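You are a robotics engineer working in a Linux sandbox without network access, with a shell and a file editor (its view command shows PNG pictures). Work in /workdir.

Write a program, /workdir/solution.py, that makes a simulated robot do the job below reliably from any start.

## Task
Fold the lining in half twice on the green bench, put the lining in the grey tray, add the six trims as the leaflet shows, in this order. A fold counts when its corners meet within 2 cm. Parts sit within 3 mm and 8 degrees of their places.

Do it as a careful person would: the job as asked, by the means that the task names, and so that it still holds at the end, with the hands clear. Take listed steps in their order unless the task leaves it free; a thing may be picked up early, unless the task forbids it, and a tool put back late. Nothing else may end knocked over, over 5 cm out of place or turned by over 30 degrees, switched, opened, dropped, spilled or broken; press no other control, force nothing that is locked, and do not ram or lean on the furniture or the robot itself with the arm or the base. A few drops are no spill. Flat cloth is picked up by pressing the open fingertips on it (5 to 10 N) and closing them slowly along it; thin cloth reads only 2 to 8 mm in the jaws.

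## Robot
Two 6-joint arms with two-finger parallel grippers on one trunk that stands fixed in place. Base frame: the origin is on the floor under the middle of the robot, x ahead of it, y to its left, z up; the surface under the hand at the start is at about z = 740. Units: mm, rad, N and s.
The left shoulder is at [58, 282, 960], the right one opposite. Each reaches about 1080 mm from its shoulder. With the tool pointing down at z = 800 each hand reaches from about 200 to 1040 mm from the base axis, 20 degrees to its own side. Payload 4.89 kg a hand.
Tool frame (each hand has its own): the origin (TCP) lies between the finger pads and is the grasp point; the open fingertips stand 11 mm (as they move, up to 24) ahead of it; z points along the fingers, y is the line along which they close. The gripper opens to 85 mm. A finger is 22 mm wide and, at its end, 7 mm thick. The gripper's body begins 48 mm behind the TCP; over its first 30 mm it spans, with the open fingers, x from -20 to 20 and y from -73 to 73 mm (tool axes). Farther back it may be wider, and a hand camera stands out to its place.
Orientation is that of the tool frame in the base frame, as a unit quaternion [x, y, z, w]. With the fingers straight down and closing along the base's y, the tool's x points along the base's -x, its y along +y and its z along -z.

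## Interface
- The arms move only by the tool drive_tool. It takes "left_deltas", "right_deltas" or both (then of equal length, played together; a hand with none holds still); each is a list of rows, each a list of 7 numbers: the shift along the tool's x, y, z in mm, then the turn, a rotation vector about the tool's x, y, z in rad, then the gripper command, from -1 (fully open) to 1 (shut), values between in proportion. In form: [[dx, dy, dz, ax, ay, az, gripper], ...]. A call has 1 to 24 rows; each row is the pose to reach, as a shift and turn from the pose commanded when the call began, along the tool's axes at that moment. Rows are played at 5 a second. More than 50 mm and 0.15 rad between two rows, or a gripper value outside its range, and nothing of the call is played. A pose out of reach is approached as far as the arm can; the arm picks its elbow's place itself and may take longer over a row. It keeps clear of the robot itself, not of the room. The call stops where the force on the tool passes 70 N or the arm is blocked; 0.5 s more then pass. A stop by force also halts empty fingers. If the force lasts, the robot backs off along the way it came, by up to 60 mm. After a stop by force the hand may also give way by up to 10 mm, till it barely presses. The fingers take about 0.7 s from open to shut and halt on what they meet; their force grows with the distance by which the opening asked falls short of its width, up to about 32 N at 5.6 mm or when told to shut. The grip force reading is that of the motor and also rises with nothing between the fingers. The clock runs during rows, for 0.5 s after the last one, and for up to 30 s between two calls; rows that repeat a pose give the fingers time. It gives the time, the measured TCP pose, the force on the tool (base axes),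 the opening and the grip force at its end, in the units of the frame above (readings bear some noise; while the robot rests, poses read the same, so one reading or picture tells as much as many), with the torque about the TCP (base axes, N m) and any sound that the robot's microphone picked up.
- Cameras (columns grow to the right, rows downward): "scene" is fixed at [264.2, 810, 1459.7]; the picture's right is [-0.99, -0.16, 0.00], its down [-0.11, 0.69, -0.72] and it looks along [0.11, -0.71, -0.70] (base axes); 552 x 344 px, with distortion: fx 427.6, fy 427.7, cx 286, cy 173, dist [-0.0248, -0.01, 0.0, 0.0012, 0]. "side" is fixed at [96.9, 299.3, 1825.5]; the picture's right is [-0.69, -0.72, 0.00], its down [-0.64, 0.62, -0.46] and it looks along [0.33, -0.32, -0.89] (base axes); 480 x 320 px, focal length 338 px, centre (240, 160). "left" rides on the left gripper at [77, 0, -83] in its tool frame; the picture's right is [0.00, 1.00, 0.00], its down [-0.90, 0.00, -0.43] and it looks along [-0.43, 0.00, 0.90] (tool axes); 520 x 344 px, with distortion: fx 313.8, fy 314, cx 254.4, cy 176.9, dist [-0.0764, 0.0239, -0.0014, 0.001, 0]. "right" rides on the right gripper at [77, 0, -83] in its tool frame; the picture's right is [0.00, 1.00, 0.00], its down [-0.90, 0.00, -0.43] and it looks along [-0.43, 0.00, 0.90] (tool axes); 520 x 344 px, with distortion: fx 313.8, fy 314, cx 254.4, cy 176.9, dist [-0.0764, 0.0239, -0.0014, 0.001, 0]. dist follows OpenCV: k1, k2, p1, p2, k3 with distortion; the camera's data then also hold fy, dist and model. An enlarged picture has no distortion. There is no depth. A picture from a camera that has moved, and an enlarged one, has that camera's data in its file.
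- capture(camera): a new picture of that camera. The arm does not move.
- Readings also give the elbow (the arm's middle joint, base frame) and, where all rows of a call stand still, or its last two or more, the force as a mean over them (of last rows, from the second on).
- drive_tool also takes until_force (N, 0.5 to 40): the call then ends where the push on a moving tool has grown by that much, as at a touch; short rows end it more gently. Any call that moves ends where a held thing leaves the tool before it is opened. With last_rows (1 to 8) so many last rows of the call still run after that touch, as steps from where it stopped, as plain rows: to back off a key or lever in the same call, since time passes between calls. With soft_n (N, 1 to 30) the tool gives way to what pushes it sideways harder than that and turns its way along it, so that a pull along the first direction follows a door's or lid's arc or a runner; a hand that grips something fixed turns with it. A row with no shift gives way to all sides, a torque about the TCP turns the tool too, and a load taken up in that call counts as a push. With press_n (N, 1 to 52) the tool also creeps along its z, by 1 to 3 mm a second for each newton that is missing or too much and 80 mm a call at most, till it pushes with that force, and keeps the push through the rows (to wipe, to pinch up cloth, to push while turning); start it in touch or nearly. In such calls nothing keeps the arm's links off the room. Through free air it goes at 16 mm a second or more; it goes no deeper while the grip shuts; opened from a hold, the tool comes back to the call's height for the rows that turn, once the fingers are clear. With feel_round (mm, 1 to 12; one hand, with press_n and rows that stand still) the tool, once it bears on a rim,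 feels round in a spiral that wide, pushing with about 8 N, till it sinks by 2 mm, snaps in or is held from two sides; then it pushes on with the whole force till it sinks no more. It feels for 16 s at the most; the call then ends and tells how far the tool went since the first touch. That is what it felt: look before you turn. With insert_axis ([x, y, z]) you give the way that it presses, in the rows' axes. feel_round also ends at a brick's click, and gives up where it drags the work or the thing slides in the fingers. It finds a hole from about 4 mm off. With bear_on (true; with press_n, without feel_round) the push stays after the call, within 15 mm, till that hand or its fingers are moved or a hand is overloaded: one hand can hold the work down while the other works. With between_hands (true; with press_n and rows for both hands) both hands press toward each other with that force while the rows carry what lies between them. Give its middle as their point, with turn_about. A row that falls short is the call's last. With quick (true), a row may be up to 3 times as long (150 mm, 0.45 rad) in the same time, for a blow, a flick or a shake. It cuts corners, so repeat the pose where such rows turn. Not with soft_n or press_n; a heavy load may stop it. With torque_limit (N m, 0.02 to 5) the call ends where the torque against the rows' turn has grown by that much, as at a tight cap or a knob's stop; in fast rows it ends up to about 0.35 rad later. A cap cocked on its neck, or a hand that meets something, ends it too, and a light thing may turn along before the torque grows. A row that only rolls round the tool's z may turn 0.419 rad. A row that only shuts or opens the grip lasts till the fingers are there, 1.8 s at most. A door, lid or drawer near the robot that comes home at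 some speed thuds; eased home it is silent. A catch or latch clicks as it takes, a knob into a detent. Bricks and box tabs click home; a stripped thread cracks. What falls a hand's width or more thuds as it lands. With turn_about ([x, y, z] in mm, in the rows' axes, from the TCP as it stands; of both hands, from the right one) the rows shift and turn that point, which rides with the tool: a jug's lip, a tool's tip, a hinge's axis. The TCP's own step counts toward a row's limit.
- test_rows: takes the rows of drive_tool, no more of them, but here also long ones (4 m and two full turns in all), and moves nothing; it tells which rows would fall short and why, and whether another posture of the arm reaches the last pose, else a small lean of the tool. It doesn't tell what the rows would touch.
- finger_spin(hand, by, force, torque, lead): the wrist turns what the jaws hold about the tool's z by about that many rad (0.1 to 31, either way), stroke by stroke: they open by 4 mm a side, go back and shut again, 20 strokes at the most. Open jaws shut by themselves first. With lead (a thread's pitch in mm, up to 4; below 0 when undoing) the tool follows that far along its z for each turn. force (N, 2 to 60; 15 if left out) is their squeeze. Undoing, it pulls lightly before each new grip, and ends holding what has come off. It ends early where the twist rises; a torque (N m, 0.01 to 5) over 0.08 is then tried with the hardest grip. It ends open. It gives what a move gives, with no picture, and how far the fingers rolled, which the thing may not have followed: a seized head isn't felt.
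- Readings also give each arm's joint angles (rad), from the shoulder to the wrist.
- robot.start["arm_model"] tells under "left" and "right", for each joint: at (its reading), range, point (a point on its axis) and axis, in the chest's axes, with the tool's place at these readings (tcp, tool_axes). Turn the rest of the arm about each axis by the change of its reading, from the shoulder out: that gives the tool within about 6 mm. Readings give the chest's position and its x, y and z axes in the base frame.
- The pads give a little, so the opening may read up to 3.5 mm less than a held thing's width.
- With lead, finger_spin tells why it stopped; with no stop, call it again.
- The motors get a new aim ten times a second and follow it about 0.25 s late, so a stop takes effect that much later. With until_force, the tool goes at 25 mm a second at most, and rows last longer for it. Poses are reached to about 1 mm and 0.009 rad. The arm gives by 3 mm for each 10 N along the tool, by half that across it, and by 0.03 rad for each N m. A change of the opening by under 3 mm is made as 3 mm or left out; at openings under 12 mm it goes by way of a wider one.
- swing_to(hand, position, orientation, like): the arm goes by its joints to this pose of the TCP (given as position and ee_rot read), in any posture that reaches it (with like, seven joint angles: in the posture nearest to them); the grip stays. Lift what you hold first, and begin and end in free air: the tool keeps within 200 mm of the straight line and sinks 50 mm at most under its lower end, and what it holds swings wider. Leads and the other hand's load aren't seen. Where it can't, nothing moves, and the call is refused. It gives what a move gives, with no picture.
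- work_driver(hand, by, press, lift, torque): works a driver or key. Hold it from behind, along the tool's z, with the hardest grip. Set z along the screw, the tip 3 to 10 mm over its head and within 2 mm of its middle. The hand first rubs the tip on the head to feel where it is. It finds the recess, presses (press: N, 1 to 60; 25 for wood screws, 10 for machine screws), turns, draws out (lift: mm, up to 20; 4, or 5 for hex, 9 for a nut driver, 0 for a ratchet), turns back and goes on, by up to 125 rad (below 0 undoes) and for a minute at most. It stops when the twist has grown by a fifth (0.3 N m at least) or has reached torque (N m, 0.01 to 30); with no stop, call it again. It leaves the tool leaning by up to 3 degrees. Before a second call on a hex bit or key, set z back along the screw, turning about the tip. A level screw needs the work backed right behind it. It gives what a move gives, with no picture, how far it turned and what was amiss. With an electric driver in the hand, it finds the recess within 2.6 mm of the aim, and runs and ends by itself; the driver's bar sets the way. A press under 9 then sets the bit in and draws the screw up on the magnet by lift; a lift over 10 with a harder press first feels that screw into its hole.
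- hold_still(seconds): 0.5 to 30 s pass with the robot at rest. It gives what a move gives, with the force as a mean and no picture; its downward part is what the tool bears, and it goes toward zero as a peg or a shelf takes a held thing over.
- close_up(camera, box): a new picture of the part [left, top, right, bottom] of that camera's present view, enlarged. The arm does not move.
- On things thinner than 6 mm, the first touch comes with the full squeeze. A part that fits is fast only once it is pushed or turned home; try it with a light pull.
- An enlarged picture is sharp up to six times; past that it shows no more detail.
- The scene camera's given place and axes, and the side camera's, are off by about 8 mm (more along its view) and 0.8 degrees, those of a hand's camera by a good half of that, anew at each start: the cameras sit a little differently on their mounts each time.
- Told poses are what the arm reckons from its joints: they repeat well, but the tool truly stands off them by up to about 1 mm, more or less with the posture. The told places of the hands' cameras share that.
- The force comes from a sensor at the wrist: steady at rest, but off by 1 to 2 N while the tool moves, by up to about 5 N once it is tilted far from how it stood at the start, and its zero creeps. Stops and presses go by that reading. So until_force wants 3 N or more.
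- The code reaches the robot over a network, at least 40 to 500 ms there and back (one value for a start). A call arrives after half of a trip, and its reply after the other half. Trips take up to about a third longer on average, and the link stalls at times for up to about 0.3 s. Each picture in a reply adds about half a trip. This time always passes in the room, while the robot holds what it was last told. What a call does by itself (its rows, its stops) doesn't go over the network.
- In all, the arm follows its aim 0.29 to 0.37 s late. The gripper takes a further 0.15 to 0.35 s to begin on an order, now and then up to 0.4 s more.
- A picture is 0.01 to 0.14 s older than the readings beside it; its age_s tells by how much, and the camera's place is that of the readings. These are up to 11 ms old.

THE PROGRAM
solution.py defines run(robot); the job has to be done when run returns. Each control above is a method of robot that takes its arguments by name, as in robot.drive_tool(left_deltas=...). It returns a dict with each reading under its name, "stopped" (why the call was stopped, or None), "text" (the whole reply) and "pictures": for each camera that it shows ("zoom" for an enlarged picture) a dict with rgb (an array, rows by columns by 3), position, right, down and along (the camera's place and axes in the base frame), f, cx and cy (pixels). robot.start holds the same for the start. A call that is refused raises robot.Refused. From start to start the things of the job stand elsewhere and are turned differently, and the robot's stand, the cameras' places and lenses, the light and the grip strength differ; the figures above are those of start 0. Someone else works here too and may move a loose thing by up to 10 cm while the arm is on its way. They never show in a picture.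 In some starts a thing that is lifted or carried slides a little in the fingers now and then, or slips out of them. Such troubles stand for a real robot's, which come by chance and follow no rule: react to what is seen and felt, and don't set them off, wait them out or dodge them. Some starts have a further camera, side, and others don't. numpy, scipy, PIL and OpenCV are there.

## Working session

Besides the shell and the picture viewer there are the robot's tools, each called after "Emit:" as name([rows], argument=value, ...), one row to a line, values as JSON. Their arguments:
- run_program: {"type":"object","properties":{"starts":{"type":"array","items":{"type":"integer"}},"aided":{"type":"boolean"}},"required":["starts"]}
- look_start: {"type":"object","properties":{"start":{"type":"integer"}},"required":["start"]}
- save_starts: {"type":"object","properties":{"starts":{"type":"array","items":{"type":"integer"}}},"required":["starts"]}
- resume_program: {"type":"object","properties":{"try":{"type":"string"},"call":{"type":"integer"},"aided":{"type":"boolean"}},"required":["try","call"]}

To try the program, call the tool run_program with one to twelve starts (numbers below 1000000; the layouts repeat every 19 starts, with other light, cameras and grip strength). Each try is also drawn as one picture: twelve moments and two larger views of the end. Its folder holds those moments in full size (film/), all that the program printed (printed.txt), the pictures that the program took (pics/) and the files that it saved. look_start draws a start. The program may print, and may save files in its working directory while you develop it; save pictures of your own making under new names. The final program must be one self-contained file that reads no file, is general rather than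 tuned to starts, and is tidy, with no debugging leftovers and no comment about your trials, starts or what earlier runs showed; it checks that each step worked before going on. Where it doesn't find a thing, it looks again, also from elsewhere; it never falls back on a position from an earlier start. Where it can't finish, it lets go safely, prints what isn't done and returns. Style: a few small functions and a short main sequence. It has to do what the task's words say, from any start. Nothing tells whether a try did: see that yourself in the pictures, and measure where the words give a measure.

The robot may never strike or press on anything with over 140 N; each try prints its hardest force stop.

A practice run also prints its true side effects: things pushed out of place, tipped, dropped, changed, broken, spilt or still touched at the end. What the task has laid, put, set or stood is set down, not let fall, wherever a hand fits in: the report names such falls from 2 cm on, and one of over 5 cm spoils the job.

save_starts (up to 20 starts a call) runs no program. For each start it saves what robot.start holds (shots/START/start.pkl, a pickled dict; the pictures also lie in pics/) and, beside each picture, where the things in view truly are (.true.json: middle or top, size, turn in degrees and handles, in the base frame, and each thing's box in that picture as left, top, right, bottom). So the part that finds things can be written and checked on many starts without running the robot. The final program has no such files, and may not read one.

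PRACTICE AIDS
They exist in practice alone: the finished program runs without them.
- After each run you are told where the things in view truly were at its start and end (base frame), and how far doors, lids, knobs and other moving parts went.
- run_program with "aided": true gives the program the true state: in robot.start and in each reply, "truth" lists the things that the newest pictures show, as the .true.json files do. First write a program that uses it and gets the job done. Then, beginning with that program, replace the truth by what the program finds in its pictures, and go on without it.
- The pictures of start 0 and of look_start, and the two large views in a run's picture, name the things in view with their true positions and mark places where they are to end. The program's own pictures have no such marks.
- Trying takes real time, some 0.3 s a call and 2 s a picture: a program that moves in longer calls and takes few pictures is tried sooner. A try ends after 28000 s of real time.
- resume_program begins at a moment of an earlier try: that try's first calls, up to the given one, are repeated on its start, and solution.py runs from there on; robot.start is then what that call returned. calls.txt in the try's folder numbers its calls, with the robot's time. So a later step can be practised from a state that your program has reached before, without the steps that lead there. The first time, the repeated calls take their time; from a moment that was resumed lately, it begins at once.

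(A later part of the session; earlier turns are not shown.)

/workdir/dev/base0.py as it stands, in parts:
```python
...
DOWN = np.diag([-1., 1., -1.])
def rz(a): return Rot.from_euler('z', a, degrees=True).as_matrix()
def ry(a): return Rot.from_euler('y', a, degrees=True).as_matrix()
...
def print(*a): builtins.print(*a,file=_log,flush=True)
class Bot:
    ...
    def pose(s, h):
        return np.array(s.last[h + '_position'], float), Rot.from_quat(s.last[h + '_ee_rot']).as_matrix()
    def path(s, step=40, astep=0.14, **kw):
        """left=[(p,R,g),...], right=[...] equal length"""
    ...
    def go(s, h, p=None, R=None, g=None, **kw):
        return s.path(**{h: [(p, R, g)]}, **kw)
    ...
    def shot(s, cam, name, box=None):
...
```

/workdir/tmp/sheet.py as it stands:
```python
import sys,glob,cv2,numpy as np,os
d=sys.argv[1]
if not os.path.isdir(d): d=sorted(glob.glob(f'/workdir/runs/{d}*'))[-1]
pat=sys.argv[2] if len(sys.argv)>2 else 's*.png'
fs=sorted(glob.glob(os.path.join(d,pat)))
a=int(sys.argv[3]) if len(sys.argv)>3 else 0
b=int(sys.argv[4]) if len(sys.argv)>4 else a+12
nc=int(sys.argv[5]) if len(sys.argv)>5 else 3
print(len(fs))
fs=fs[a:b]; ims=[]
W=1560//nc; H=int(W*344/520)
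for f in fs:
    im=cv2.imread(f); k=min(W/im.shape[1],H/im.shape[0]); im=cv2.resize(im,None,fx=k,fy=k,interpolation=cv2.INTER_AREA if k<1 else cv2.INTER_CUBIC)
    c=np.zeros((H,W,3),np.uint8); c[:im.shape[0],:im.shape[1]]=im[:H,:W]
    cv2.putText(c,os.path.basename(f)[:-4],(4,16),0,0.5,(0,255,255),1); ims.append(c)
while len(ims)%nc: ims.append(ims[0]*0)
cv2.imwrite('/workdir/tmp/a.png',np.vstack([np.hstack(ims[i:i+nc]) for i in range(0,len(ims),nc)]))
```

Emit:
run_program(starts=[2,4,6,8,12,15,17], aided=true)

```text
start 2: the program ran to its end; ended at 25 s after 14 calls; force stops 0; side effects: none; picture: runs/006_start2/film.png
truly, at the start (base frame, mm): lining middle [426.0, -448.0, 758.0], its own corners [[394.0, -480.0, 741.0], [342.0, -437.0, 755.0], [368.0, -394.0, 745.0], [524.0, -515.0, 741.0]], 27% lying open; green bench top [620.0, 125.0, 740.0], turned 90.0 degrees; grey tray top [360.0, 170.0, 746.0], turned -90.0 degrees; small webbing roll middle [582.0, 346.0, 760.0], turned -114.0 degrees; small thread cone middle [529.0, 421.0, 788.0], turned 93.0 degrees; zip tape roll middle [418.0, 372.0, 764.0], turned -18.0 degrees; wound bobbin middle [312.0, 428.0, 755.0], turned -132.0 degrees; wound bobbin middle [407.0, 433.0, 755.0], turned 87.0 degrees; strap buckle middle [295.0, 350.0, 759.0], turned 19.0 degrees; tray leaflet middle [690.0, -10.0, 873.0], turned -90.0 degrees; grey tray middle [420.0, 170.0, 774.0], turned -90.0 degrees; trims board middle [415.0, 390.0, 747.0], turned -90.0 degrees; roll of pouch cloth middle [854.0, -400.0, 782.0], turned -180.0 degrees
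truly, at the end (base frame, mm): lining middle [470.0, -505.0, 751.0], its own corners [[394.0, -482.0, 741.0], [368.0, -366.0, 741.0], [496.0, -428.0, 747.0], [566.0, -685.0, 741.0]], 56% lying open; green bench top [620.0, 125.0, 740.0], turned 90.0 degrees; grey tray top [360.0, 170.0, 746.0], turned -90.0 degrees; small webbing roll middle [582.0, 346.0, 760.0], turned -114.0 degrees; small thread cone middle [529.0, 421.0, 788.0], turned 93.0 degrees; zip tape roll middle [418.0, 372.0, 764.0], turned -18.0 degrees; wound bobbin middle [312.0, 428.0, 755.0], turned -132.0 degrees; wound bobbin middle [407.0, 433.0, 755.0], turned 87.0 degrees; strap buckle middle [295.0, 350.0, 759.0], turned 19.0 degrees; grey tray middle [420.0, 170.0, 774.0], turned -90.0 degrees; tray leaflet middle [690.0, -10.0, 873.0], turned -90.0 degrees; trims board middle [415.0, 390.0, 747.0], turned -90.0 degrees

start 4: the program ran to its end; ended at 21 s after 14 calls; force stops 0; side effects: none; picture: runs/006_start4/film.png
truly, at the start (base frame, mm): lining middle [366.0, -433.0, 759.0], its own corners [[320.0, -468.0, 741.0], [298.0, -389.0, 747.0], [323.0, -369.0, 760.0], [451.0, -514.0, 741.0]], 27% lying open; green bench top [620.0, 125.0, 740.0], turned 90.0 degrees; grey tray top [360.0, 170.0, 746.0], turned -90.0 degrees; small webbing roll middle [543.0, 357.0, 761.0], turned 56.0 degrees; small thread cone middle [482.0, 448.0, 788.0], turned -81.0 degrees; zip tape roll middle [435.0, 351.0, 764.0], turned 38.0 degrees; wound bobbin middle [394.0, 424.0, 755.0], turned -47.0 degrees; wound bobbin middle [351.0, 334.0, 755.0], turned 75.0 degrees; strap buckle middle [274.0, 421.0, 759.0], turned -33.0 degrees; grey tray middle [420.0, 170.0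, 774.0], turned -90.0 degrees; tray leaflet middle [691.0, -38.0, 873.0], turned -90.0 degrees; trims board middle [396.0, 383.0, 747.0], turned -91.0 degrees
truly, at the end (base frame, mm): lining middle [425.0, -506.0, 750.0], its own corners [[337.0, -487.0, 741.0], [313.0, -363.0, 741.0], [559.0, -376.0, 741.0], [534.0, -683.0, 741.0]], 64% lying open; green bench top [620.0, 125.0, 740.0], turned 90.0 degrees; grey tray top [360.0, 170.0, 746.0], turned -90.0 degrees; small webbing roll middle [543.0, 357.0, 761.0], turned 56.0 degrees; small thread cone middle [482.0, 448.0, 788.0], turned -81.0 degrees; zip tape roll middle [435.0, 351.0, 764.0], turned 38.0 degrees; wound bobbin middle [394.0, 424.0, 755.0], turned -47.0 degrees; wound bobbin middle [351.0, 334.0, 755.0], turned 75.0 degrees; strap buckle middle [274.0, 421.0, 759.0], turned -33.0 degrees; grey tray middle [420.0, 170.0, 774.0], turned -90.0 degrees; tray leaflet middle [691.0, -38.0, 873.0], turned -90.0 degrees; trims board middle [396.0, 383.0, 747.0], turned -91.0 degrees

start 6: the program ran to its end; ended at 23 s after 14 calls; force stops 0; side effects: none; picture: runs/006_start6/film.png
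truly, at the start (base frame, mm): lining middle [458.0, -534.0, 754.0], its own corners [[429.0, -572.0, 741.0], [367.0, -522.0, 742.0], [404.0, -438.0, 749.0], [570.0, -592.0, 741.0]], 33% lying open; green bench top [620.0, 25.0, 740.0], turned 90.0 degrees; grey tray top [360.0, 70.0, 746.0], turned -90.0 degrees; small webbing roll middle [564.0, 312.0, 761.0], turned 98.0 degrees; small thread cone middle [442.0, 431.0, 759.0], turned -173.0 degrees; zip tape roll middle [418.0, 240.0, 764.0], turned -80.0 degrees; wound bobbin middle [317.0, 251.0, 755.0], turned -170.0 degrees; wound bobbin middle [321.0, 328.0, 755.0], turned 23.0 degrees; strap buckle middle [245.0, 306.0, 752.0], turned -90.0 degrees; tray leaflet middle [690.0, -110.0, 873.0], turned -90.0 degrees; grey tray middle [420.0, 70.0, 774.0], turned -90.0 degrees; trims board middle [415.0, 290.0, 747.0], turned -90.0 degrees; roll of pouch cloth middle [854.0, -500.0, 782.0], turned -180.0 degrees
truly, at the end (base frame, mm): lining middle [521.0, -594.0, 750.0], its own corners [[437.0, -594.0, 743.0], [364.0, -530.0, 764.0], [648.0, -440.0, 741.0], [671.0, -729.0, 741.0]], 65% lying open; green bench top [620.0, 25.0, 740.0], turned 90.0 degrees; grey tray top [360.0, 70.0, 746.0], turned -90.0 degrees; small webbing roll middle [564.0, 312.0, 761.0], turned 98.0 degrees; small thread cone middle [442.0, 431.0, 759.0], turned -173.0 degrees; zip tape roll middle [418.0, 240.0, 764.0], turned -80.0 degrees; wound bobbin middle [317.0, 251.0, 755.0], turned -170.0 degrees; wound bobbin middle [321.0, 328.0, 755.0], turned 23.0 degrees; strap buckle middle [245.0, 306.0, 752.0], turned -90.0 degrees; grey tray middle [420.0, 70.0, 774.0], turned -90.0 degrees; trims board middle [415.0, 290.0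, 747.0], turned -90.0 degrees; tray leaflet middle [690.0, -110.0, 873.0], turned -90.0 degrees; roll of pouch cloth middle [854.0, -500.0, 782.0], turned -180.0 degrees

start 8: the program ran to its end; ended at 28 s after 14 calls; force stops 0; side effects: none; picture: runs/006_start8/film.png
truly, at the start (base frame, mm): lining middle [442.0, -526.0, 756.0], its own corners [[397.0, -546.0, 741.0], [368.0, -474.0, 748.0], [443.0, -446.0, 747.0], [493.0, -634.0, 741.0]], 32% lying open; green bench top [670.0, 75.0, 740.0], turned 90.0 degrees; grey tray top [410.0, 120.0, 746.0], turned -90.0 degrees; small webbing roll middle [634.0, 401.0, 759.0], turned -174.0 degrees; small thread cone middle [489.0, 402.0, 788.0], turned -18.0 degrees; zip tape roll middle [480.0, 305.0, 764.0], turned -90.0 degrees; wound bobbin middle [418.0, 344.0, 755.0], turned 171.0 degrees; wound bobbin middle [373.0, 383.0, 755.0], turned -103.0 degrees; strap buckle middle [565.0, 313.0, 755.0], turned 3.0 degrees; grey tray middle [470.0, 120.0, 774.0], turned -90.0 degrees; tray leaflet middle [740.0, -60.0, 873.0], turned -90.0 degrees; trims board middle [465.0, 340.0, 747.0], turned -90.0 degrees
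truly, at the end (base frame, mm): lining middle [448.0, -585.0, 752.0], its own corners [[397.0, -547.0, 741.0], [369.0, -476.0, 751.0], [524.0, -511.0, 742.0], [467.0, -769.0, 741.0]], 49% lying open; green bench top [670.0, 75.0, 740.0], turned 90.0 degrees; grey tray top [410.0, 120.0, 746.0], turned -90.0 degrees; small webbing roll middle [634.0, 401.0, 759.0], turned -174.0 degrees; small thread cone middle [489.0, 402.0, 788.0], turned -18.0 degrees; zip tape roll middle [480.0, 305.0, 764.0], turned -90.0 degrees; wound bobbin middle [418.0, 344.0, 755.0], turned 171.0 degrees; wound bobbin middle [373.0, 383.0, 755.0], turned -103.0 degrees; strap buckle middle [565.0, 313.0, 755.0], turned 3.0 degrees; grey tray middle [470.0, 120.0, 774.0], turned -90.0 degrees; trims board middle [465.0, 340.0, 747.0], turned -90.0 degrees; tray leaflet middle [740.0, -60.0, 873.0], turned -90.0 degrees

start 12: the program ran to its end; ended at 27 s after 14 calls; force stops 0; side effects: none; picture: runs/006_start12/film.png
truly, at the start (base frame, mm): lining middle [437.0, -505.0, 757.0], its own corners [[404.0, -528.0, 741.0], [350.0, -473.0, 741.0], [394.0, -463.0, 773.0], [513.0, -596.0, 741.0]], 28% lying open; green bench top [670.0, 75.0, 740.0], turned 90.0 degrees; grey tray top [410.0, 120.0, 746.0], turned -90.0 degrees; small webbing roll middle [490.0, 392.0, 761.0], turned 176.0 degrees; small thread cone middle [588.0, 473.0, 759.0], turned -164.0 degrees; zip tape roll middle [501.0, 302.0, 764.0], turned 120.0 degrees; wound bobbin middle [412.0, 380.0, 755.0], turned -90.0 degrees; wound bobbin middle [409.0, 332.0, 755.0], turned 83.0 degrees; strap buckle middle [327.0, 366.0, 759.0], turned 7.0 degrees; tray leaflet middle [740.0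, -60.0, 873.0], turned -90.0 degrees; trims board middle [465.0, 340.0, 747.0], turned -90.0 degrees; grey tray middle [470.0, 120.0, 774.0], turned -90.0 degrees
truly, at the end (base frame, mm): lining middle [470.0, -567.0, 751.0], its own corners [[403.0, -534.0, 741.0], [353.0, -476.0, 748.0], [483.0, -524.0, 742.0], [554.0, -754.0, 741.0]], 55% lying open; green bench top [670.0, 75.0, 740.0], turned 90.0 degrees; grey tray top [410.0, 120.0, 746.0], turned -90.0 degrees; small webbing roll middle [490.0, 392.0, 761.0], turned 176.0 degrees; small thread cone middle [588.0, 473.0, 759.0], turned -164.0 degrees; zip tape roll middle [501.0, 302.0, 764.0], turned 120.0 degrees; wound bobbin middle [412.0, 380.0, 755.0], turned -90.0 degrees; wound bobbin middle [409.0, 332.0, 755.0], turned 83.0 degrees; strap buckle middle [327.0, 366.0, 759.0], turned 7.0 degrees; grey tray middle [470.0, 120.0, 774.0], turned -90.0 degrees; trims board middle [465.0, 340.0, 747.0], turned -90.0 degrees; tray leaflet middle [740.0, -60.0, 873.0], turned -90.0 degrees

start 15: the program ran to its end; ended at 28 s after 14 calls; force stops 0; side effects: none; picture: runs/006_start15/film.png
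truly, at the start (base frame, mm): lining middle [479.0, -492.0, 757.0], its own corners [[443.0, -518.0, 741.0], [434.0, -497.0, 758.0], [440.0, -371.0, 741.0], [587.0, -550.0, 741.0]], 31% lying open; green bench top [670.0, 75.0, 740.0], turned 90.0 degrees; grey tray top [410.0, 120.0, 746.0], turned -90.0 degrees; small webbing roll middle [611.0, 299.0, 761.0], turned -123.0 degrees; small thread cone middle [539.0, 429.0, 784.0], turned -84.0 degrees; zip tape roll middle [480.0, 305.0, 764.0], turned -90.0 degrees; wound bobbin middle [370.0, 293.0, 755.0], turned 114.0 degrees; wound bobbin middle [411.0, 358.0, 755.0], turned -111.0 degrees; strap buckle middle [332.0, 344.0, 760.0], turned -177.0 degrees; grey tray middle [470.0, 120.0, 774.0], turned -90.0 degrees; trims board middle [465.0, 340.0, 747.0], turned -90.0 degrees; tray leaflet middle [740.0, -60.0, 873.0], turned -90.0 degrees
truly, at the end (base frame, mm): lining middle [545.0, -545.0, 750.0], its own corners [[438.0, -532.0, 740.0], [449.0, -524.0, 757.0], [599.0, -392.0, 741.0], [704.0, -667.0, 741.0]], 52% lying open; green bench top [670.0, 75.0, 740.0], turned 90.0 degrees; grey tray top [410.0, 120.0, 746.0], turned -90.0 degrees; small webbing roll middle [611.0, 299.0, 761.0], turned -123.0 degrees; small thread cone middle [539.0, 429.0, 784.0], turned -84.0 degrees; zip tape roll middle [480.0, 305.0, 764.0], turned -90.0 degrees; wound bobbin middle [370.0, 293.0, 755.0], turned 114.0 degrees; wound bobbin middle [411.0, 358.0, 755.0], turned -111.0 degrees; strap buckle middle [332.0, 344.0, 760.0], turned -177.0 degrees; grey tray middle [470.0, 120.0, 774.0], turned -90.0 degrees; trims board middle [465.0, 340.0, 747.0], turned -90.0 degrees; tray leaflet middle [740.0, -60.0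, 873.0], turned -90.0 degrees

start 17: the program ran to its end; ended at 28 s after 14 calls; force stops 0; side effects: none; picture: runs/006_start17/film.png
truly, at the start (base frame, mm): lining middle [485.0, -383.0, 756.0], its own corners [[445.0, -404.0, 741.0], [433.0, -383.0, 754.0], [452.0, -308.0, 743.0], [557.0, -458.0, 741.0]], 26% lying open; green bench top [620.0, 125.0, 740.0], turned 90.0 degrees; grey tray top [360.0, 170.0, 746.0], turned -90.0 degrees; small webbing roll middle [543.0, 357.0, 761.0], turned -89.0 degrees; small thread cone middle [447.0, 481.0, 784.0], turned -148.0 degrees; zip tape roll middle [425.0, 341.0, 764.0], turned -79.0 degrees; wound bobbin middle [363.0, 428.0, 755.0], turned -89.0 degrees; wound bobbin middle [364.0, 363.0, 755.0], turned -89.0 degrees; strap buckle middle [275.0, 368.0, 758.0], turned 126.0 degrees; tray leaflet middle [692.0, -66.0, 873.0], turned -90.0 degrees; grey tray middle [420.0, 170.0, 774.0], turned -90.0 degrees; trims board middle [417.0, 389.0, 747.0], turned -89.0 degrees; roll of pouch cloth middle [854.0, -400.0, 782.0], turned -180.0 degrees
truly, at the end (base frame, mm): lining middle [524.0, -451.0, 751.0], its own corners [[441.0, -417.0, 741.0], [440.0, -394.0, 748.0], [573.0, -355.0, 743.0], [615.0, -633.0, 741.0]], 52% lying open; green bench top [620.0, 125.0, 740.0], turned 90.0 degrees; grey tray top [360.0, 170.0, 746.0], turned -90.0 degrees; small webbing roll middle [543.0, 357.0, 761.0], turned -89.0 degrees; small thread cone middle [447.0, 481.0, 784.0], turned -148.0 degrees; zip tape roll middle [425.0, 341.0, 764.0], turned -79.0 degrees; wound bobbin middle [363.0, 428.0, 755.0], turned -89.0 degrees; wound bobbin middle [364.0, 363.0, 755.0],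 turned -89.0 degrees; strap buckle middle [275.0, 368.0, 758.0], turned 126.0 degrees; grey tray middle [420.0, 170.0, 774.0], turned -90.0 degrees; tray leaflet middle [692.0, -66.0, 873.0], turned -90.0 degrees; roll of pouch cloth middle [854.0, -400.0, 782.0], turned -180.0 degrees; trims board middle [417.0, 389.0, 747.0], turned -89.0 degrees
```

```bash
cd /workdir; grep -h closed runs/006*/log.txt; python3 tmp/sheet.py /workdir/runs '006*/s0[24]*.png' 0 16 4
```

```text
[17.0 real 19] closed: r p[ 509.6 -573.1  765.4] F[ 0.4 -0.2  5.6] gap 11.5 gf 33.8 |
[17.4 real 26] closed: r p[ 574.7 -532.2  764.9] F[-1.6  1.5  7.2] gap 12.0 gf 28.6 |
[17.2 real 22] closed: r p[ 553.2 -435.1  765.5] F[1.7 0.6 7.4] gap 11.7 gf 35.6 |
[16.1 real 21] closed: r p[ 520.6 -491.3  765.4] F[ 0.3 -1.1  6.8] gap 10.6 gf 35.5 |
[13.2 real 17] closed: r p[ 443.2 -491.9  765.6] F[ 1.3 -1.5  7.2] gap 11.2 gf 40.5 |
[14.7 real 19] closed: r p[ 560.7 -570.5  765.3] F[-0.7  0.6  8.1] gap 2.0 gf 36.0 |
[19.8 real 29] closed: r p[ 502.1 -613.8  765.4] F[ 0.4 -0.3  3.8] gap 2.4 gf 3.3 |
14
```

View /workdir/tmp/a.png

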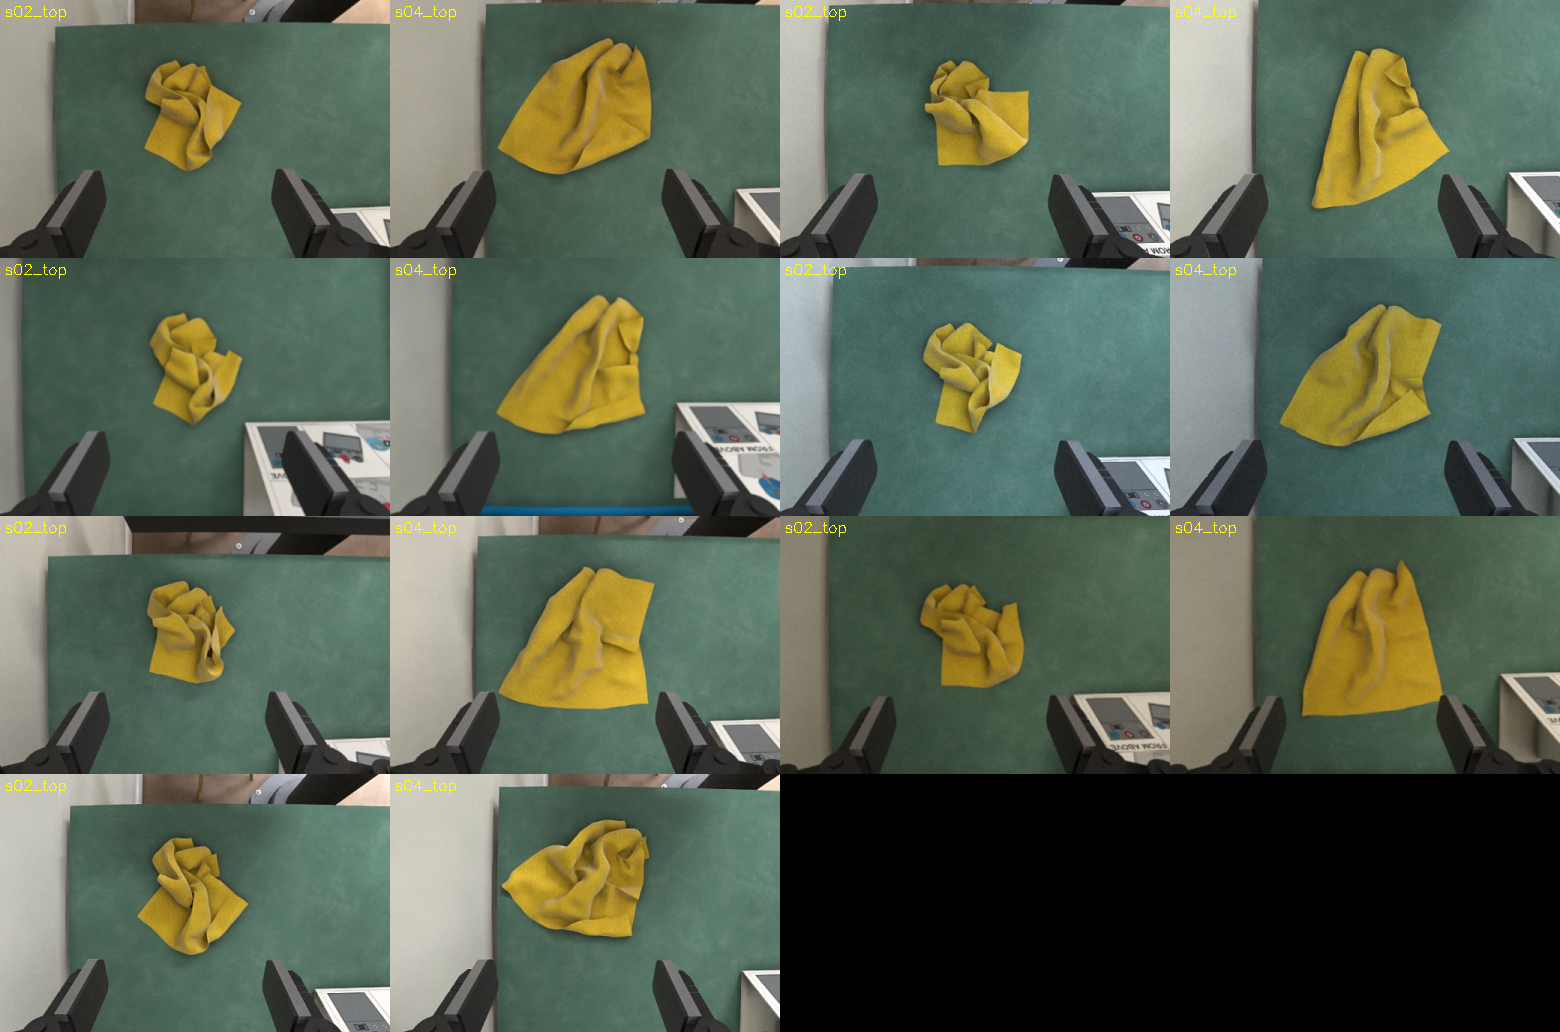

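```bash
cd /workdir; cat > dev/e4.py <<'E'
def view(b, h, name, T, dist, yaw=0, lean=0, zoom=None):
    R = rz(yaw) @ ry(25.5 - lean) @ DOWN
    cam = np.array(T, float) - dist * (R @ [-0.4305, 0, 0.9026])
    b.go(h, cam - R @ [77, 0, -83], R, -1, step=49, astep=0.148)
    b.r.hold_still(seconds=0.5)
    b.shot(h, name)
    if zoom: b.shot(h, name + 'z', zoom)
def run(robot):
    b = Bot(robot)
    b.path(left=[(b.pose('left')[0] * [1, 1, 0] + [0, 0, 1100],), ([450, 420, 1100],)], right=[(b.pose('right')[0] * [1, 1, 0] + [0, 0, 1100],), ([450, -400, 1100],)])
    view(b, 'right', 'Rtop', [450, -400, 740], 540)
    view(b, 'right', 'Rtop2', [450, -100, 740], 540)
    T = [630, -40, 800]
    for i, (yaw, lean) in enumerate([(0, 10), (60, 30), (0, 45), (-60, 30)]):
        view(b, 'right', f'Rc{i}', T, 450, yaw, lean)
    view(b, 'right', 'Rtop3', [450, -450, 740], 480)
    for i, (yaw, lean) in enumerate([(0, 10), (60, 30), (0, 45), (-60, 30)]):
        view(b, 'left', f'Lc{i}', T, 450, yaw, lean)
    view(b, 'left', 'Ltop', [480, 200, 740], 540)
    tr = [t for t in b.truth if t['name'] == 'grey tray' and 'centre' in t][0]['centre']
    x, y = tr[:2]
    view(b, 'left', 'Ltray', [x + 40, y, 746], 380)
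    view(b, 'left', 'Lpeg0', [x + 100, y, 746], 260, 0, 20)
    view(b, 'left', 'Lpeg1', [x + 100, y, 746], 260, -60, 25)
    view(b, 'left', 'Lboard', [x + 30, y + 250, 746], 450, -90, 0)
    for i, dx in enumerate([-110, 0, 120]):
        view(b, 'left', f'Lb{i}', [x + dx + 20, y + 240, 746], 280, 0, 0)
E
cat dev/base0.py dev/e4.py > solution.py
```

```text
(no output)
```

Emit:
run_program(starts=[1,3,6], aided=true)

```text
start 1: the program ran to its end; ended at 66 s after 58 calls; force stops 0; side effects: none; picture: runs/007_start1/film.png
truly, at the start (base frame, mm): lining middle [535.0, -412.0, 753.0], its own corners [[492.0, -449.0, 741.0], [447.0, -378.0, 741.0], [543.0, -260.0, 741.0], [618.0, -510.0, 741.0]], 39% lying open; green bench top [670.0, 75.0, 740.0], turned 90.0 degrees; grey tray top [410.0, 120.0, 746.0], turned -90.0 degrees; small webbing roll middle [586.0, 300.0, 761.0], turned -94.0 degrees; small thread cone middle [585.0, 474.0, 759.0], turned 177.0 degrees; zip tape roll middle [476.0, 308.0, 764.0], turned -94.0 degrees; wound bobbin middle [457.0, 366.0, 755.0], turned 154.0 degrees; wound bobbin middle [401.0, 367.0, 755.0], turned 131.0 degrees; strap buckle middle [313.0, 346.0, 757.0], turned -23.0 degrees; tray leaflet middle [740.0, -60.0, 873.0], turned -90.0 degrees; grey tray middle [470.0, 120.0, 774.0], turned -90.0 degrees; trims board middle [464.0, 344.0, 747.0], turned -94.0 degrees
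truly, at the end (base frame, mm): lining middle [535.0, -412.0, 753.0], its own corners [[492.0, -449.0, 741.0], [447.0, -378.0, 741.0], [543.0, -260.0, 741.0], [618.0, -510.0, 741.0]], 39% lying open; green bench top [670.0, 75.0, 740.0], turned 90.0 degrees; grey tray top [410.0, 120.0, 746.0], turned -90.0 degrees; small webbing roll middle [586.0, 300.0, 761.0], turned -94.0 degrees; small thread cone middle [585.0, 474.0, 759.0], turned 177.0 degrees; zip tape roll middle [476.0, 308.0, 764.0], turned -94.0 degrees; wound bobbin middle [457.0, 366.0, 755.0], turned 154.0 degrees; wound bobbin middle [401.0, 367.0, 755.0], turned 131.0 degrees; strap buckle middle [313.0, 346.0, 757.0], turned -23.0 degrees; trims board middle [464.0, 344.0, 747.0], turned -94.0 degrees; grey tray middle [470.0, 120.0, 774.0], turned -90.0 degrees; tray leaflet middle [740.0, -60.0, 873.0], turned -90.0 degrees

start 3: the program ran to its end; ended at 86 s after 58 calls; force stops 0; side effects: none; picture: runs/007_start3/film.png
truly, at the start (base frame, mm): lining middle [524.0, -470.0, 755.0], its own corners [[510.0, -512.0, 741.0], [435.0, -485.0, 744.0], [473.0, -320.0, 741.0], [630.0, -528.0, 741.0]], 36% lying open; green bench top [720.0, 25.0, 740.0], turned 90.0 degrees; grey tray top [460.0, 70.0, 746.0], turned -90.0 degrees; small webbing roll middle [608.0, 373.0, 760.0], turned -4.0 degrees; small thread cone middle [434.0, 339.0, 788.0], turned 68.0 degrees; zip tape roll middle [547.0, 258.0, 764.0], turned -88.0 degrees; wound bobbin middle [497.0, 314.0, 755.0], turned 154.0 degrees; wound bobbin middle [479.0, 265.0, 755.0], turned -88.0 degrees; strap buckle middle [360.0, 263.0, 753.0], turned -165.0 degrees; grey tray middle [520.0, 70.0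, 774.0], turned -90.0 degrees; trims board middle [531.0, 292.0, 747.0], turned -88.0 degrees; tray leaflet middle [790.0, -110.0, 873.0], turned -90.0 degrees
truly, at the end (base frame, mm): lining middle [524.0, -470.0, 755.0], its own corners [[510.0, -512.0, 741.0], [435.0, -485.0, 744.0], [473.0, -320.0, 741.0], [630.0, -528.0, 741.0]], 36% lying open; green bench top [720.0, 25.0, 740.0], turned 90.0 degrees; small webbing roll middle [608.0, 373.0, 760.0], turned -4.0 degrees; small thread cone middle [434.0, 339.0, 788.0], turned 68.0 degrees; zip tape roll middle [547.0, 258.0, 764.0], turned -88.0 degrees; wound bobbin middle [497.0, 314.0, 755.0], turned 154.0 degrees; wound bobbin middle [479.0, 265.0, 755.0], turned -88.0 degrees; strap buckle middle [360.0, 263.0, 753.0], turned -165.0 degrees; trims board middle [531.0, 292.0, 747.0], turned -88.0 degrees; grey tray middle [520.0, 70.0, 774.0], turned -90.0 degrees; tray leaflet middle [790.0, -110.0, 873.0], turned -90.0 degrees

start 6: the program ran to its end; ended at 70 s after 58 calls; force stops 0; side effects: none; picture: runs/007_start6/film.png
truly, at the start (base frame, mm): lining middle [458.0, -534.0, 754.0], its own corners [[429.0, -572.0, 741.0], [367.0, -522.0, 742.0], [404.0, -438.0, 749.0], [570.0, -592.0, 741.0]], 33% lying open; green bench top [620.0, 25.0, 740.0], turned 90.0 degrees; grey tray top [360.0, 70.0, 746.0], turned -90.0 degrees; small webbing roll middle [564.0, 312.0, 761.0], turned 98.0 degrees; small thread cone middle [442.0, 431.0, 759.0], turned -173.0 degrees; zip tape roll middle [418.0, 240.0, 764.0], turned -80.0 degrees; wound bobbin middle [317.0, 251.0, 755.0], turned -170.0 degrees; wound bobbin middle [321.0, 328.0, 755.0], turned 23.0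 degrees; strap buckle middle [245.0, 306.0, 752.0], turned -90.0 degrees; tray leaflet middle [690.0, -110.0, 873.0], turned -90.0 degrees; grey tray middle [420.0, 70.0, 774.0], turned -90.0 degrees; trims board middle [415.0, 290.0, 747.0], turned -90.0 degrees; roll of pouch cloth middle [854.0, -500.0, 782.0], turned -180.0 degrees
truly, at the end (base frame, mm): lining middle [458.0, -534.0, 754.0], its own corners [[429.0, -572.0, 741.0], [367.0, -522.0, 742.0], [404.0, -438.0, 749.0], [570.0, -592.0, 741.0]], 33% lying open; green bench top [620.0, 25.0, 740.0], turned 90.0 degrees; grey tray top [360.0, 70.0, 746.0], turned -90.0 degrees; small webbing roll middle [564.0, 312.0, 761.0], turned 98.0 degrees; small thread cone middle [442.0, 431.0, 759.0], turned -173.0 degrees; zip tape roll middle [418.0, 240.0, 764.0], turned -80.0 degrees; wound bobbin middle [317.0, 251.0, 755.0], turned -170.0 degrees; wound bobbin middle [321.0, 328.0, 755.0], turned 23.0 degrees; strap buckle middle [245.0, 306.0, 752.0], turned -90.0 degrees; trims board middle [415.0, 290.0, 747.0], turned -90.0 degrees; grey tray middle [420.0, 70.0, 774.0], turned -90.0 degrees; tray leaflet middle [690.0, -110.0, 873.0], turned -90.0 degrees
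```

```bash
cd /workdir; grep -h stopped runs/007*/log.txt; python3 tmp/sheet.py /workdir/runs '007_start6/s*.png' 0 20 4
```

```text
19
```

View /workdir/tmp/a.png

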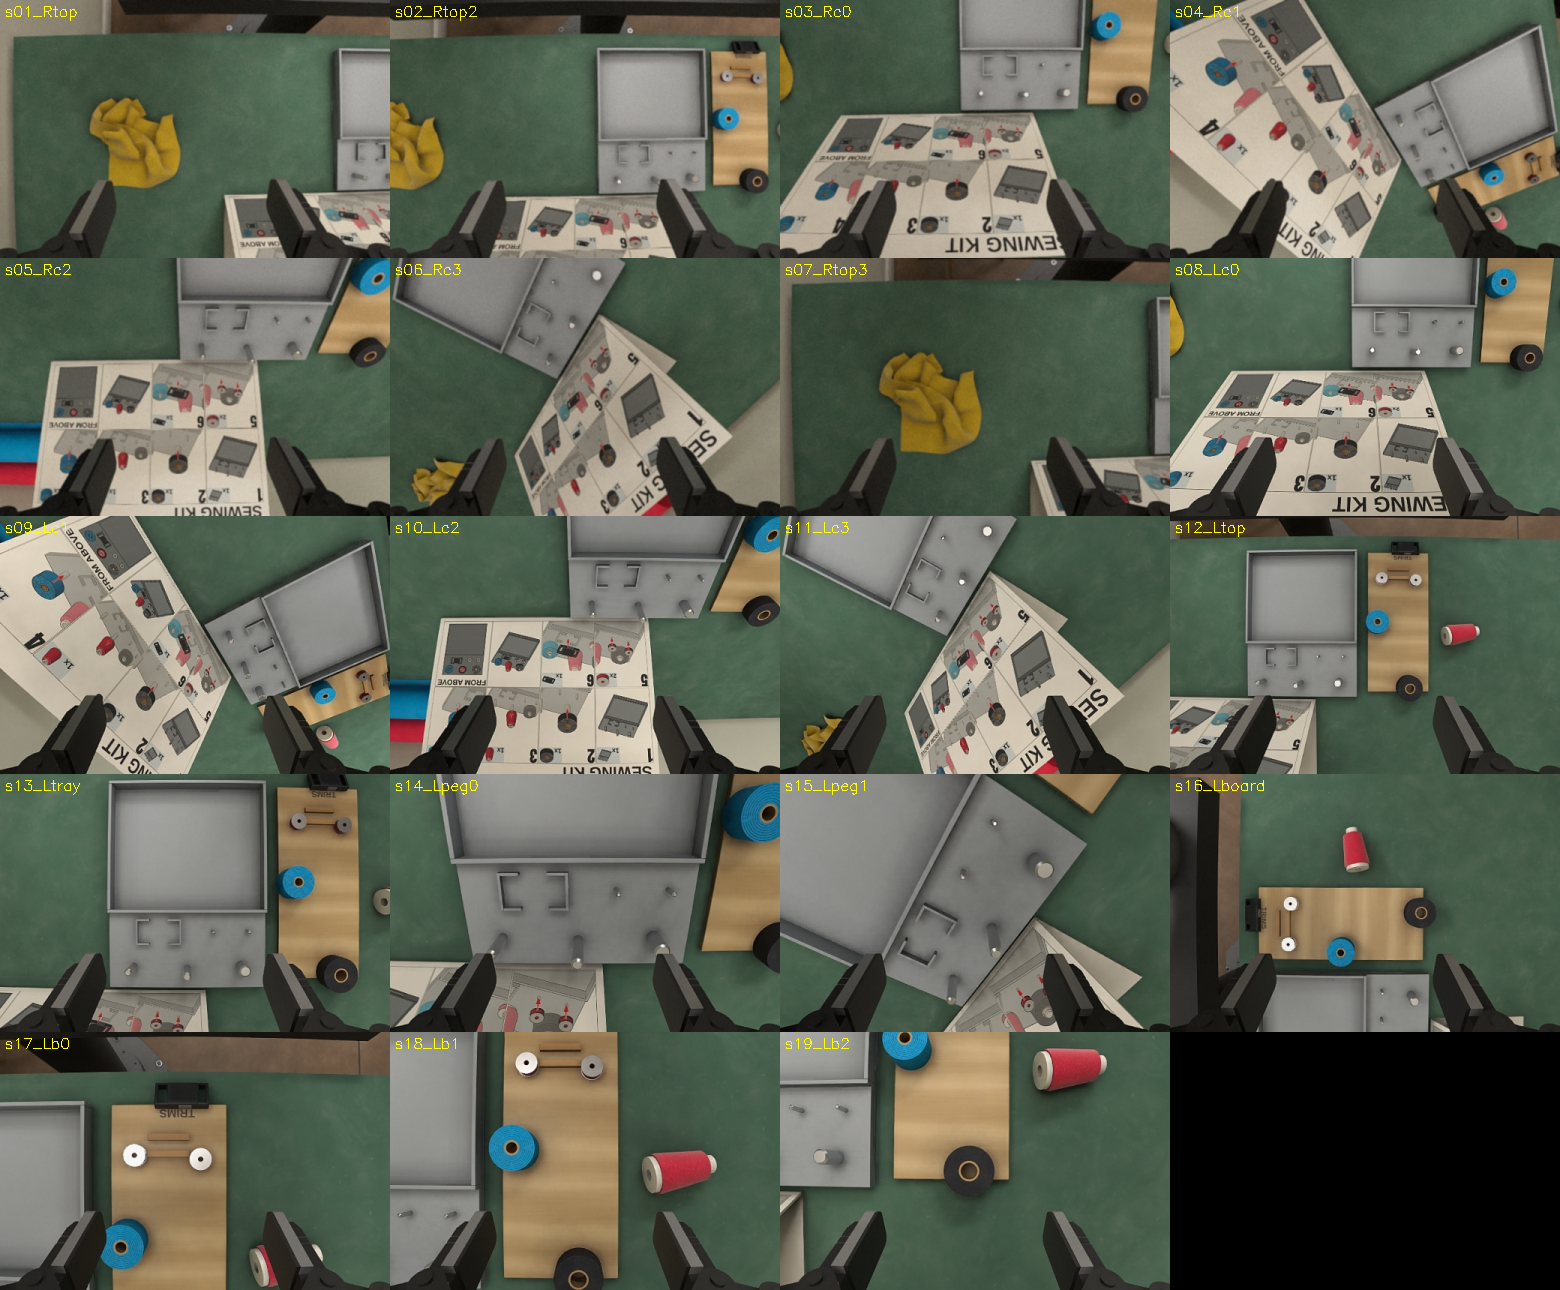

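```bash
cd /workdir; cat > dev/t_cal.py <<'E'
import numpy as np, cv2, pickle, glob, time, itertools, sys
from scipy.spatial.transform import Rotation as Rot
from scipy.optimize import least_squares
np.set_printoptions(precision=2, suppress=True, linewidth=150)
class View:
    def __init__(s, pic, fix=np.zeros(6)):
        s.pic=pic; s.rgb = pic['rgb']
        told = np.array([pic['right'], pic['down'], pic['along']]).T
        s.pos = pic['position'] + told @ fix[:3]
        s.axes = told @ Rot.from_rotvec(fix[3:]).as_matrix()
        s.K = np.array([[pic['f'], 0, pic['cx']], [0, pic.get('fy', pic['f']), pic['cy']], [0, 0, 1]])
        s.dist = np.array(pic.get('dist', np.zeros(5)), float)
    def rays(s, uv, off=0):
        xy = cv2.undistortPoints(np.reshape(uv, (-1, 1, 2)).astype(float)+off, s.K, s.dist)[:, 0]
        d = np.c_[xy, np.ones(len(xy))] @ s.axes.T
        return d / np.linalg.norm(d, axis=1, keepdims=True)
    def pixels(s, P):
        q = (np.asarray(P, float) - s.pos) @ s.axes
        x, y = q[..., 0] / q[..., 2], q[..., 1] / q[..., 2]
        k1, k2, p1, p2, k3 = s.dist
        r2 = np.minimum(x * x + y * y, 2.); g = 1 + r2 * (k1 + r2 * (k2 + r2 * k3))
        xd = x * g + 2 * p1 * x * y + p2 * (r2 + 2 * x * x); yd = y * g + p1 * (r2 + 2 * y * y) + 2 * p2 * x * y
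        return np.stack([s.K[0,0] * xd + s.K[0,2], s.K[1,1] * yd + s.K[1,2]], -1)
    def plan(s, x0, x1, y0, y1, z, res=1.):
        X, Y = np.meshgrid(np.arange(x0, x1, res), np.arange(y0, y1, res), indexing='ij')
        uv = s.pixels(np.stack([X, Y, np.full_like(X, z)], -1)).astype(np.float32)
        return cv2.remap(s.rgb, uv[..., 0], uv[..., 1], cv2.INTER_CUBIC)
def load(f):
    r=pickle.load(open(f,'rb')); return next(iter(r['pictures'].values())), r
def calib(pics, off=0, verbose=True):
    sift = cv2.SIFT_create(contrastThreshold=0.02, enable_precise_upscale=True)
    F = [sift.detectAndCompute(cv2.cvtColor(p['rgb'], cv2.COLOR_RGB2GRAY), None) for p in pics]
    pairs = []
    for i, j in itertools.combinations(range(len(pics)), 2):
        m = [a for a, b in cv2.BFMatcher().knnMatch(F[i][1], F[j][1], 2) if a.distance < 0.75 * b.distance]
        pairs.append((i, j, np.array([F[i][0][a.queryIdx].pt for a in m]), np.array([F[j][0][a.trainIdx].pt for a in m])))
    def miss(fix):
        V = [View(p, fix) for p in pics]; out = []
        for i, j, a, b in pairs:
            da, db = V[i].rays(a, off), V[j].rays(b, off); base = V[j].pos - V[i].pos
            e = np.sum(np.cross(da, db) * base, 1)
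            out.append(314 * e / np.sqrt(np.sum(np.cross(da, base) ** 2 + np.cross(db, base) ** 2, 1)))
        return np.concatenate(out)
    sc = np.array([5, 5, 5, .01, .01, .01]); x = np.zeros(6)
    for s in (3, 1, .3):
        r = least_squares(lambda v: np.r_[miss(v * sc), .3 * v], x, loss='cauchy', f_scale=s); x = r.x
    e = miss(x * sc); C = np.linalg.inv(r.jac.T @ r.jac) * .3 ** 2
    if verbose: print([len(p[2]) for p in pairs], 'inl', (abs(e) < .7).sum(), 'med', np.median(abs(e)).round(3), 'fix', (x * sc)[:3], np.degrees((x * sc)[3:]), 'sd', np.sqrt(np.diag(C)) * [5, 5, 5, .57, .57, .57])
    return x * sc
if __name__ == '__main__':
  for d in sorted(glob.glob('runs/007*')):
    for h in 'RL':
        pics = [load(f)[0] for f in sorted(glob.glob(f'{d}/s*_{h}c?.pkl'))]
        t = time.time(); calib(pics); calib(pics, .5)
        pics += [load(f)[0] for f in sorted(glob.glob(f'{d}/s*_{h}top*.pkl'))]
        calib(pics); print(d, h, time.time() - t)
E
python3 dev/t_cal.py
```

```text
[129, 148, 134, 175, 94, 141] inl 466 med 0.452 fix [ 1.03  0.15 -1.29] [-0.41  0.09 -0.01] sd [0.32 0.28 5.03 0.04 0.04 0.07]
[129, 148, 134, 175, 94, 141] inl 466 med 0.446 fix [ 0.97  0.04 -1.45] [-0.34  0.01  0.02] sd [0.32 0.27 5.13 0.04 0.04 0.07]
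[129, 148, 134, 55, 122, 44, 175, 94, 72, 105, 44, 141, 42, 106, 37, 43, 65, 37, 64, 129, 52] inl 791 med 2.496 fix [1.21 0.15 1.58] [-0.42  0.07  0.09] sd [0.3  0.25 0.38 0.03 0.04 0.02]
runs/007_start1 R 2.4136545658111572
[102, 188, 154, 129, 71, 167] inl 544 med 0.316 fix [-3.5   2.53  3.09] [ 0.16 -0.06  0.36] sd [0.36 0.3  8.45 0.04 0.04 0.09]
[102, 188, 154, 129, 71, 167] inl 543 med 0.32 fix [-3.54  2.44  3.26] [ 0.24 -0.14  0.38] sd [0.36 0.3  8.99 0.04 0.04 0.09]
[102, 188, 154, 80, 129, 71, 34, 167, 62, 95] inl 652 med 0.372 fix [-3.51  2.46 -4.93] [ 0.16 -0.06  0.52] sd [0.35 0.31 0.35 0.04 0.04 0.04]
runs/007_start1 L 1.8577439785003662
[147, 183, 145, 172, 101, 163] inl 668 med 0.24 fix [-0.3   1.05 97.  ] [-0.13  0.05  0.1 ] sd [ 0.36  0.23 10.07  0.04  0.06  0.11]
[147, 183, 145, 172, 101, 163] inl 669 med 0.245 fix [-0.28  0.92 96.76] [-0.07 -0.04  0.15] sd [ 0.37  0.24 10.17  0.04  0.06  0.11]
[147, 183, 145, 31, 72, 29, 172, 101, 42, 84, 29, 163, 21, 38, 26, 41, 54, 31, 53, 80, 32] inl 829 med 0.564 fix [ 0.55  1.58 11.04] [-0.07 -0.12  0.3 ] sd [0.35 0.27 0.5  0.04 0.04 0.03]
runs/007_start3 R 1.8326842784881592
[145, 166, 150, 165, 82, 147] inl 573 med 0.336 fix [2.13 5.16 2.16] [ 0.3   0.06 -0.2 ] sd [0.52 0.35 6.39 0.04 0.06 0.12]
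[145, 166, 150, 165, 82, 147] inl 574 med 0.334 fix [2.12 5.02 1.71] [ 0.37 -0.03 -0.18] sd [0.52 0.35 5.8  0.04 0.06 0.12]
[145, 166, 150, 71, 165, 82, 45, 147, 47, 59] inl 655 med 0.417 fix [ 1.3   5.02 -4.77] [ 0.27  0.16 -0.29] sd [0.35 0.3  0.44 0.04 0.04 0.04]
runs/007_start3 L 1.5990939140319824
[131, 188, 141, 179, 103, 165] inl 531 med 0.389 fix [ -1.66  -4.85 -54.82] [-0.14  0.72  0.59] sd [ 0.43  0.46 19.58  0.05  0.05  0.07]
[131, 188, 141, 179, 103, 165] inl 531 med 0.395 fix [ -1.66  -5.01 -58.27] [-0.07  0.63  0.59] sd [ 0.42  0.46 19.7   0.05  0.05  0.07]
[131, 188, 141, 41, 163, 40, 179, 103, 126, 135, 62, 165, 73, 154, 40, 67, 85, 25, 61, 124, 52] inl 1047 med 0.818 fix [ -1.2   -4.19 -11.36] [-0.12  0.67  0.52] sd [0.24 0.25 0.25 0.04 0.03 0.02]
runs/007_start6 R 1.9218554496765137
[95, 104, 84, 97, 51, 71] inl 317 med 0.372 fix [ 3.56 -2.94 -1.99] [ 0.02  0.14 -0.06] sd [0.27 0.37 6.   0.05 0.04 0.06]
[95, 104, 84, 97, 51, 71] inl 315 med 0.372 fix [ 3.58 -3.   -2.29] [ 0.1   0.05 -0.06] sd [0.26 0.37 6.42 0.05 0.04 0.06]
[95, 104, 84, 52, 97, 51, 28, 71, 16, 52] inl 371 med 0.454 fix [ 3.62 -2.93 -5.06] [ 0.03  0.13 -0.07] sd [0.24 0.35 0.49 0.05 0.03 0.03]
runs/007_start6 L 1.2714011669158936
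```

```bash
cd /workdir; cat > dev/t_cal2.py <<'E'
from t_cal import *
def calib2(pics, verbose=True):
    sift = cv2.SIFT_create(contrastThreshold=0.02, enable_precise_upscale=True)
    mask = np.full(pics[0]['rgb'].shape[:2], 255, np.uint8); mask[215:, :165] = mask[215:, 345:] = 0
    F = [sift.detectAndCompute(cv2.cvtColor(p['rgb'], cv2.COLOR_RGB2GRAY), mask) for p in pics]
    told = [View(p) for p in pics]
    uv = [np.array([k.pt for k in f[0]]) for f in F]
    obs = []  # track, view, feature
    n = 0
    for i in range(len(pics)):
        tr = {}
        for j in range(len(pics)):
            if j == i: continue
            for a, b in cv2.BFMatcher().knnMatch(F[i][1], F[j][1], 2):
                if a.distance < 0.75 * b.distance: tr.setdefault(a.queryIdx, [(i, a.queryIdx)]).append((j, a.trainIdx))
        for t in tr.values():
            if len(t) >= 3: obs += [(n, j, k) for j, k in t]; n += 1
    obs = np.array(obs)
    def miss(fix, obs):
        V = [View(p, fix) for p in pics]
        d = np.zeros((len(obs), 3)); c = np.zeros((len(obs), 3))
        for j, v in enumerate(V):
            m = obs[:, 1] == j
            if m.any(): d[m] = v.rays(uv[j][obs[m, 2]]); c[m] = v.pos
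        M = np.eye(3) - d[:, :, None] * d[:, None]
        A = np.zeros((n, 3, 3)) + 1e-9 * np.eye(3); b = np.zeros((n, 3, 1))
        np.add.at(A, obs[:, 0], M); np.add.at(b, obs[:, 0], M @ c[:, :, None])
        X = np.linalg.solve(A, b)[obs[:, 0], :, 0] - c
        return 314 * np.cross(d, X / np.linalg.norm(X, axis=1, keepdims=True))
    sc = np.array([5, 5, 5, .01, .01, .01]); x = np.zeros(6)
    for gate in (12, 3, 1.2):
        bad = obs[np.linalg.norm(miss(x * sc, obs), axis=1) > gate, 0]
        o = obs[~np.isin(obs[:, 0], bad)]
        r = least_squares(lambda v: np.r_[miss(v * sc, o).ravel(), v], x, loss='soft_l1', f_scale=gate / 4); x = r.x
    e = miss(x * sc, o)
    if verbose: print(n, len(o), np.bincount(o[:, 1]), 'rms', np.sqrt((e ** 2).sum(1).mean()).round(3), 'fix', (x * sc)[:3], np.degrees((x * sc)[3:]))
    return x * sc
if __name__ == '__main__':
  for d in sorted(glob.glob('runs/007*')):
    for h in 'RL':
        pics = [load(f)[0] for f in sorted(glob.glob(f'{d}/s*_{h}c?.pkl'))]
        t = time.time()
        calib2(pics + [load(f)[0] for f in glob.glob(f'{d}/s*_Ltop.pkl' if h == 'L' else f'{d}/s*_Rtop2.pkl')])
        if h == 'L':
            fix = calib2([load(f)[0] for f in sorted(glob.glob(f'{d}/s*_L*.pkl'))])
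            pickle.dump(fix, open(d + '/fixL.pkl', 'wb'))
    print(d, time.time() - t)
E
python3 dev/t_cal2.py
```

```text
426 866 [194 184 234 144 110] rms 0.376 fix [1.46 0.18 1.38] [-0.39  0.04  0.07]
464 932 [233 140 267 230  62] rms 0.384 fix [-3.66  2.66 -4.96] [ 0.16 -0.05  0.53]
1121 1380 [242 127 278 267 138 128  73  40  35  26  18   8] rms 0.411 fix [-3.19  2.09 -4.82] [ 0.08 -0.11  0.55]
runs/007_start1 1.739995002746582
486 1036 [268 204 288 254  22] rms 0.323 fix [ 1.71  1.82 11.32] [-0.05 -0.25  0.22]
430 937 [254 205 250 216  12] rms 0.366 fix [ 1.59  5.95 -3.26] [ 0.39  0.13 -0.24]
1248 1428 [289 210 262 257  65 134  81  43  32  22  22  11] rms 0.407 fix [ 1.94  4.5  -4.53] [ 0.18  0.09 -0.26]
runs/007_start3 2.0067837238311768
576 1200 [291 211 312 197 189] rms 0.385 fix [ -1.13  -4.39 -10.93] [-0.15  0.67  0.47]
204 382 [101  78 112  74  17] rms 0.392 fix [ 3.5  -3.18 -4.79] [ 0.02  0.16 -0.06]
690 708 [115  76 109  90  69  67  49  25  49  15  17  27] rms 0.469 fix [ 4.04 -2.51 -4.91] [ 0.13  0.08 -0.07]
runs/007_start6 1.3862833976745605
```

```bash
cd /workdir; cat > dev/t_tray0.py <<'E'
from t_cal import *
ims=[]
for d,(x,y) in [('runs/007_start1',(470,120)),('runs/007_start6',(420,70))]:
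    fix=pickle.load(open(d+'/fixL.pkl','rb')); row=[]
    for n in ['Lpeg0','Lpeg1']:
        v=View(load(glob.glob(f'{d}/s*_{n}.pkl')[0])[0],fix)
        im=v.plan(x+30,x+200,y-130,y+130,746,1/3.)[:,:,::-1].copy()
        for k in range(40,200,20): cv2.line(im,(0,(k-30)*3),(8,(k-30)*3),(0,255,255),1); cv2.putText(im,str(k),(10,(k-30)*3+4),0,.35,(0,255,255))
        for k in range(-120,130,20): cv2.line(im,((k+130)*3,0),((k+130)*3,8),(0,255,255),1); cv2.putText(im,str(k),((k+130)*3-10,20),0,.35,(0,255,255))
        row.append(im)
    ims.append(np.hstack(row))
cv2.imwrite('tmp/a.png',np.vstack(ims))
E
python3 dev/t_tray0.py
```

```text
(no output)
```

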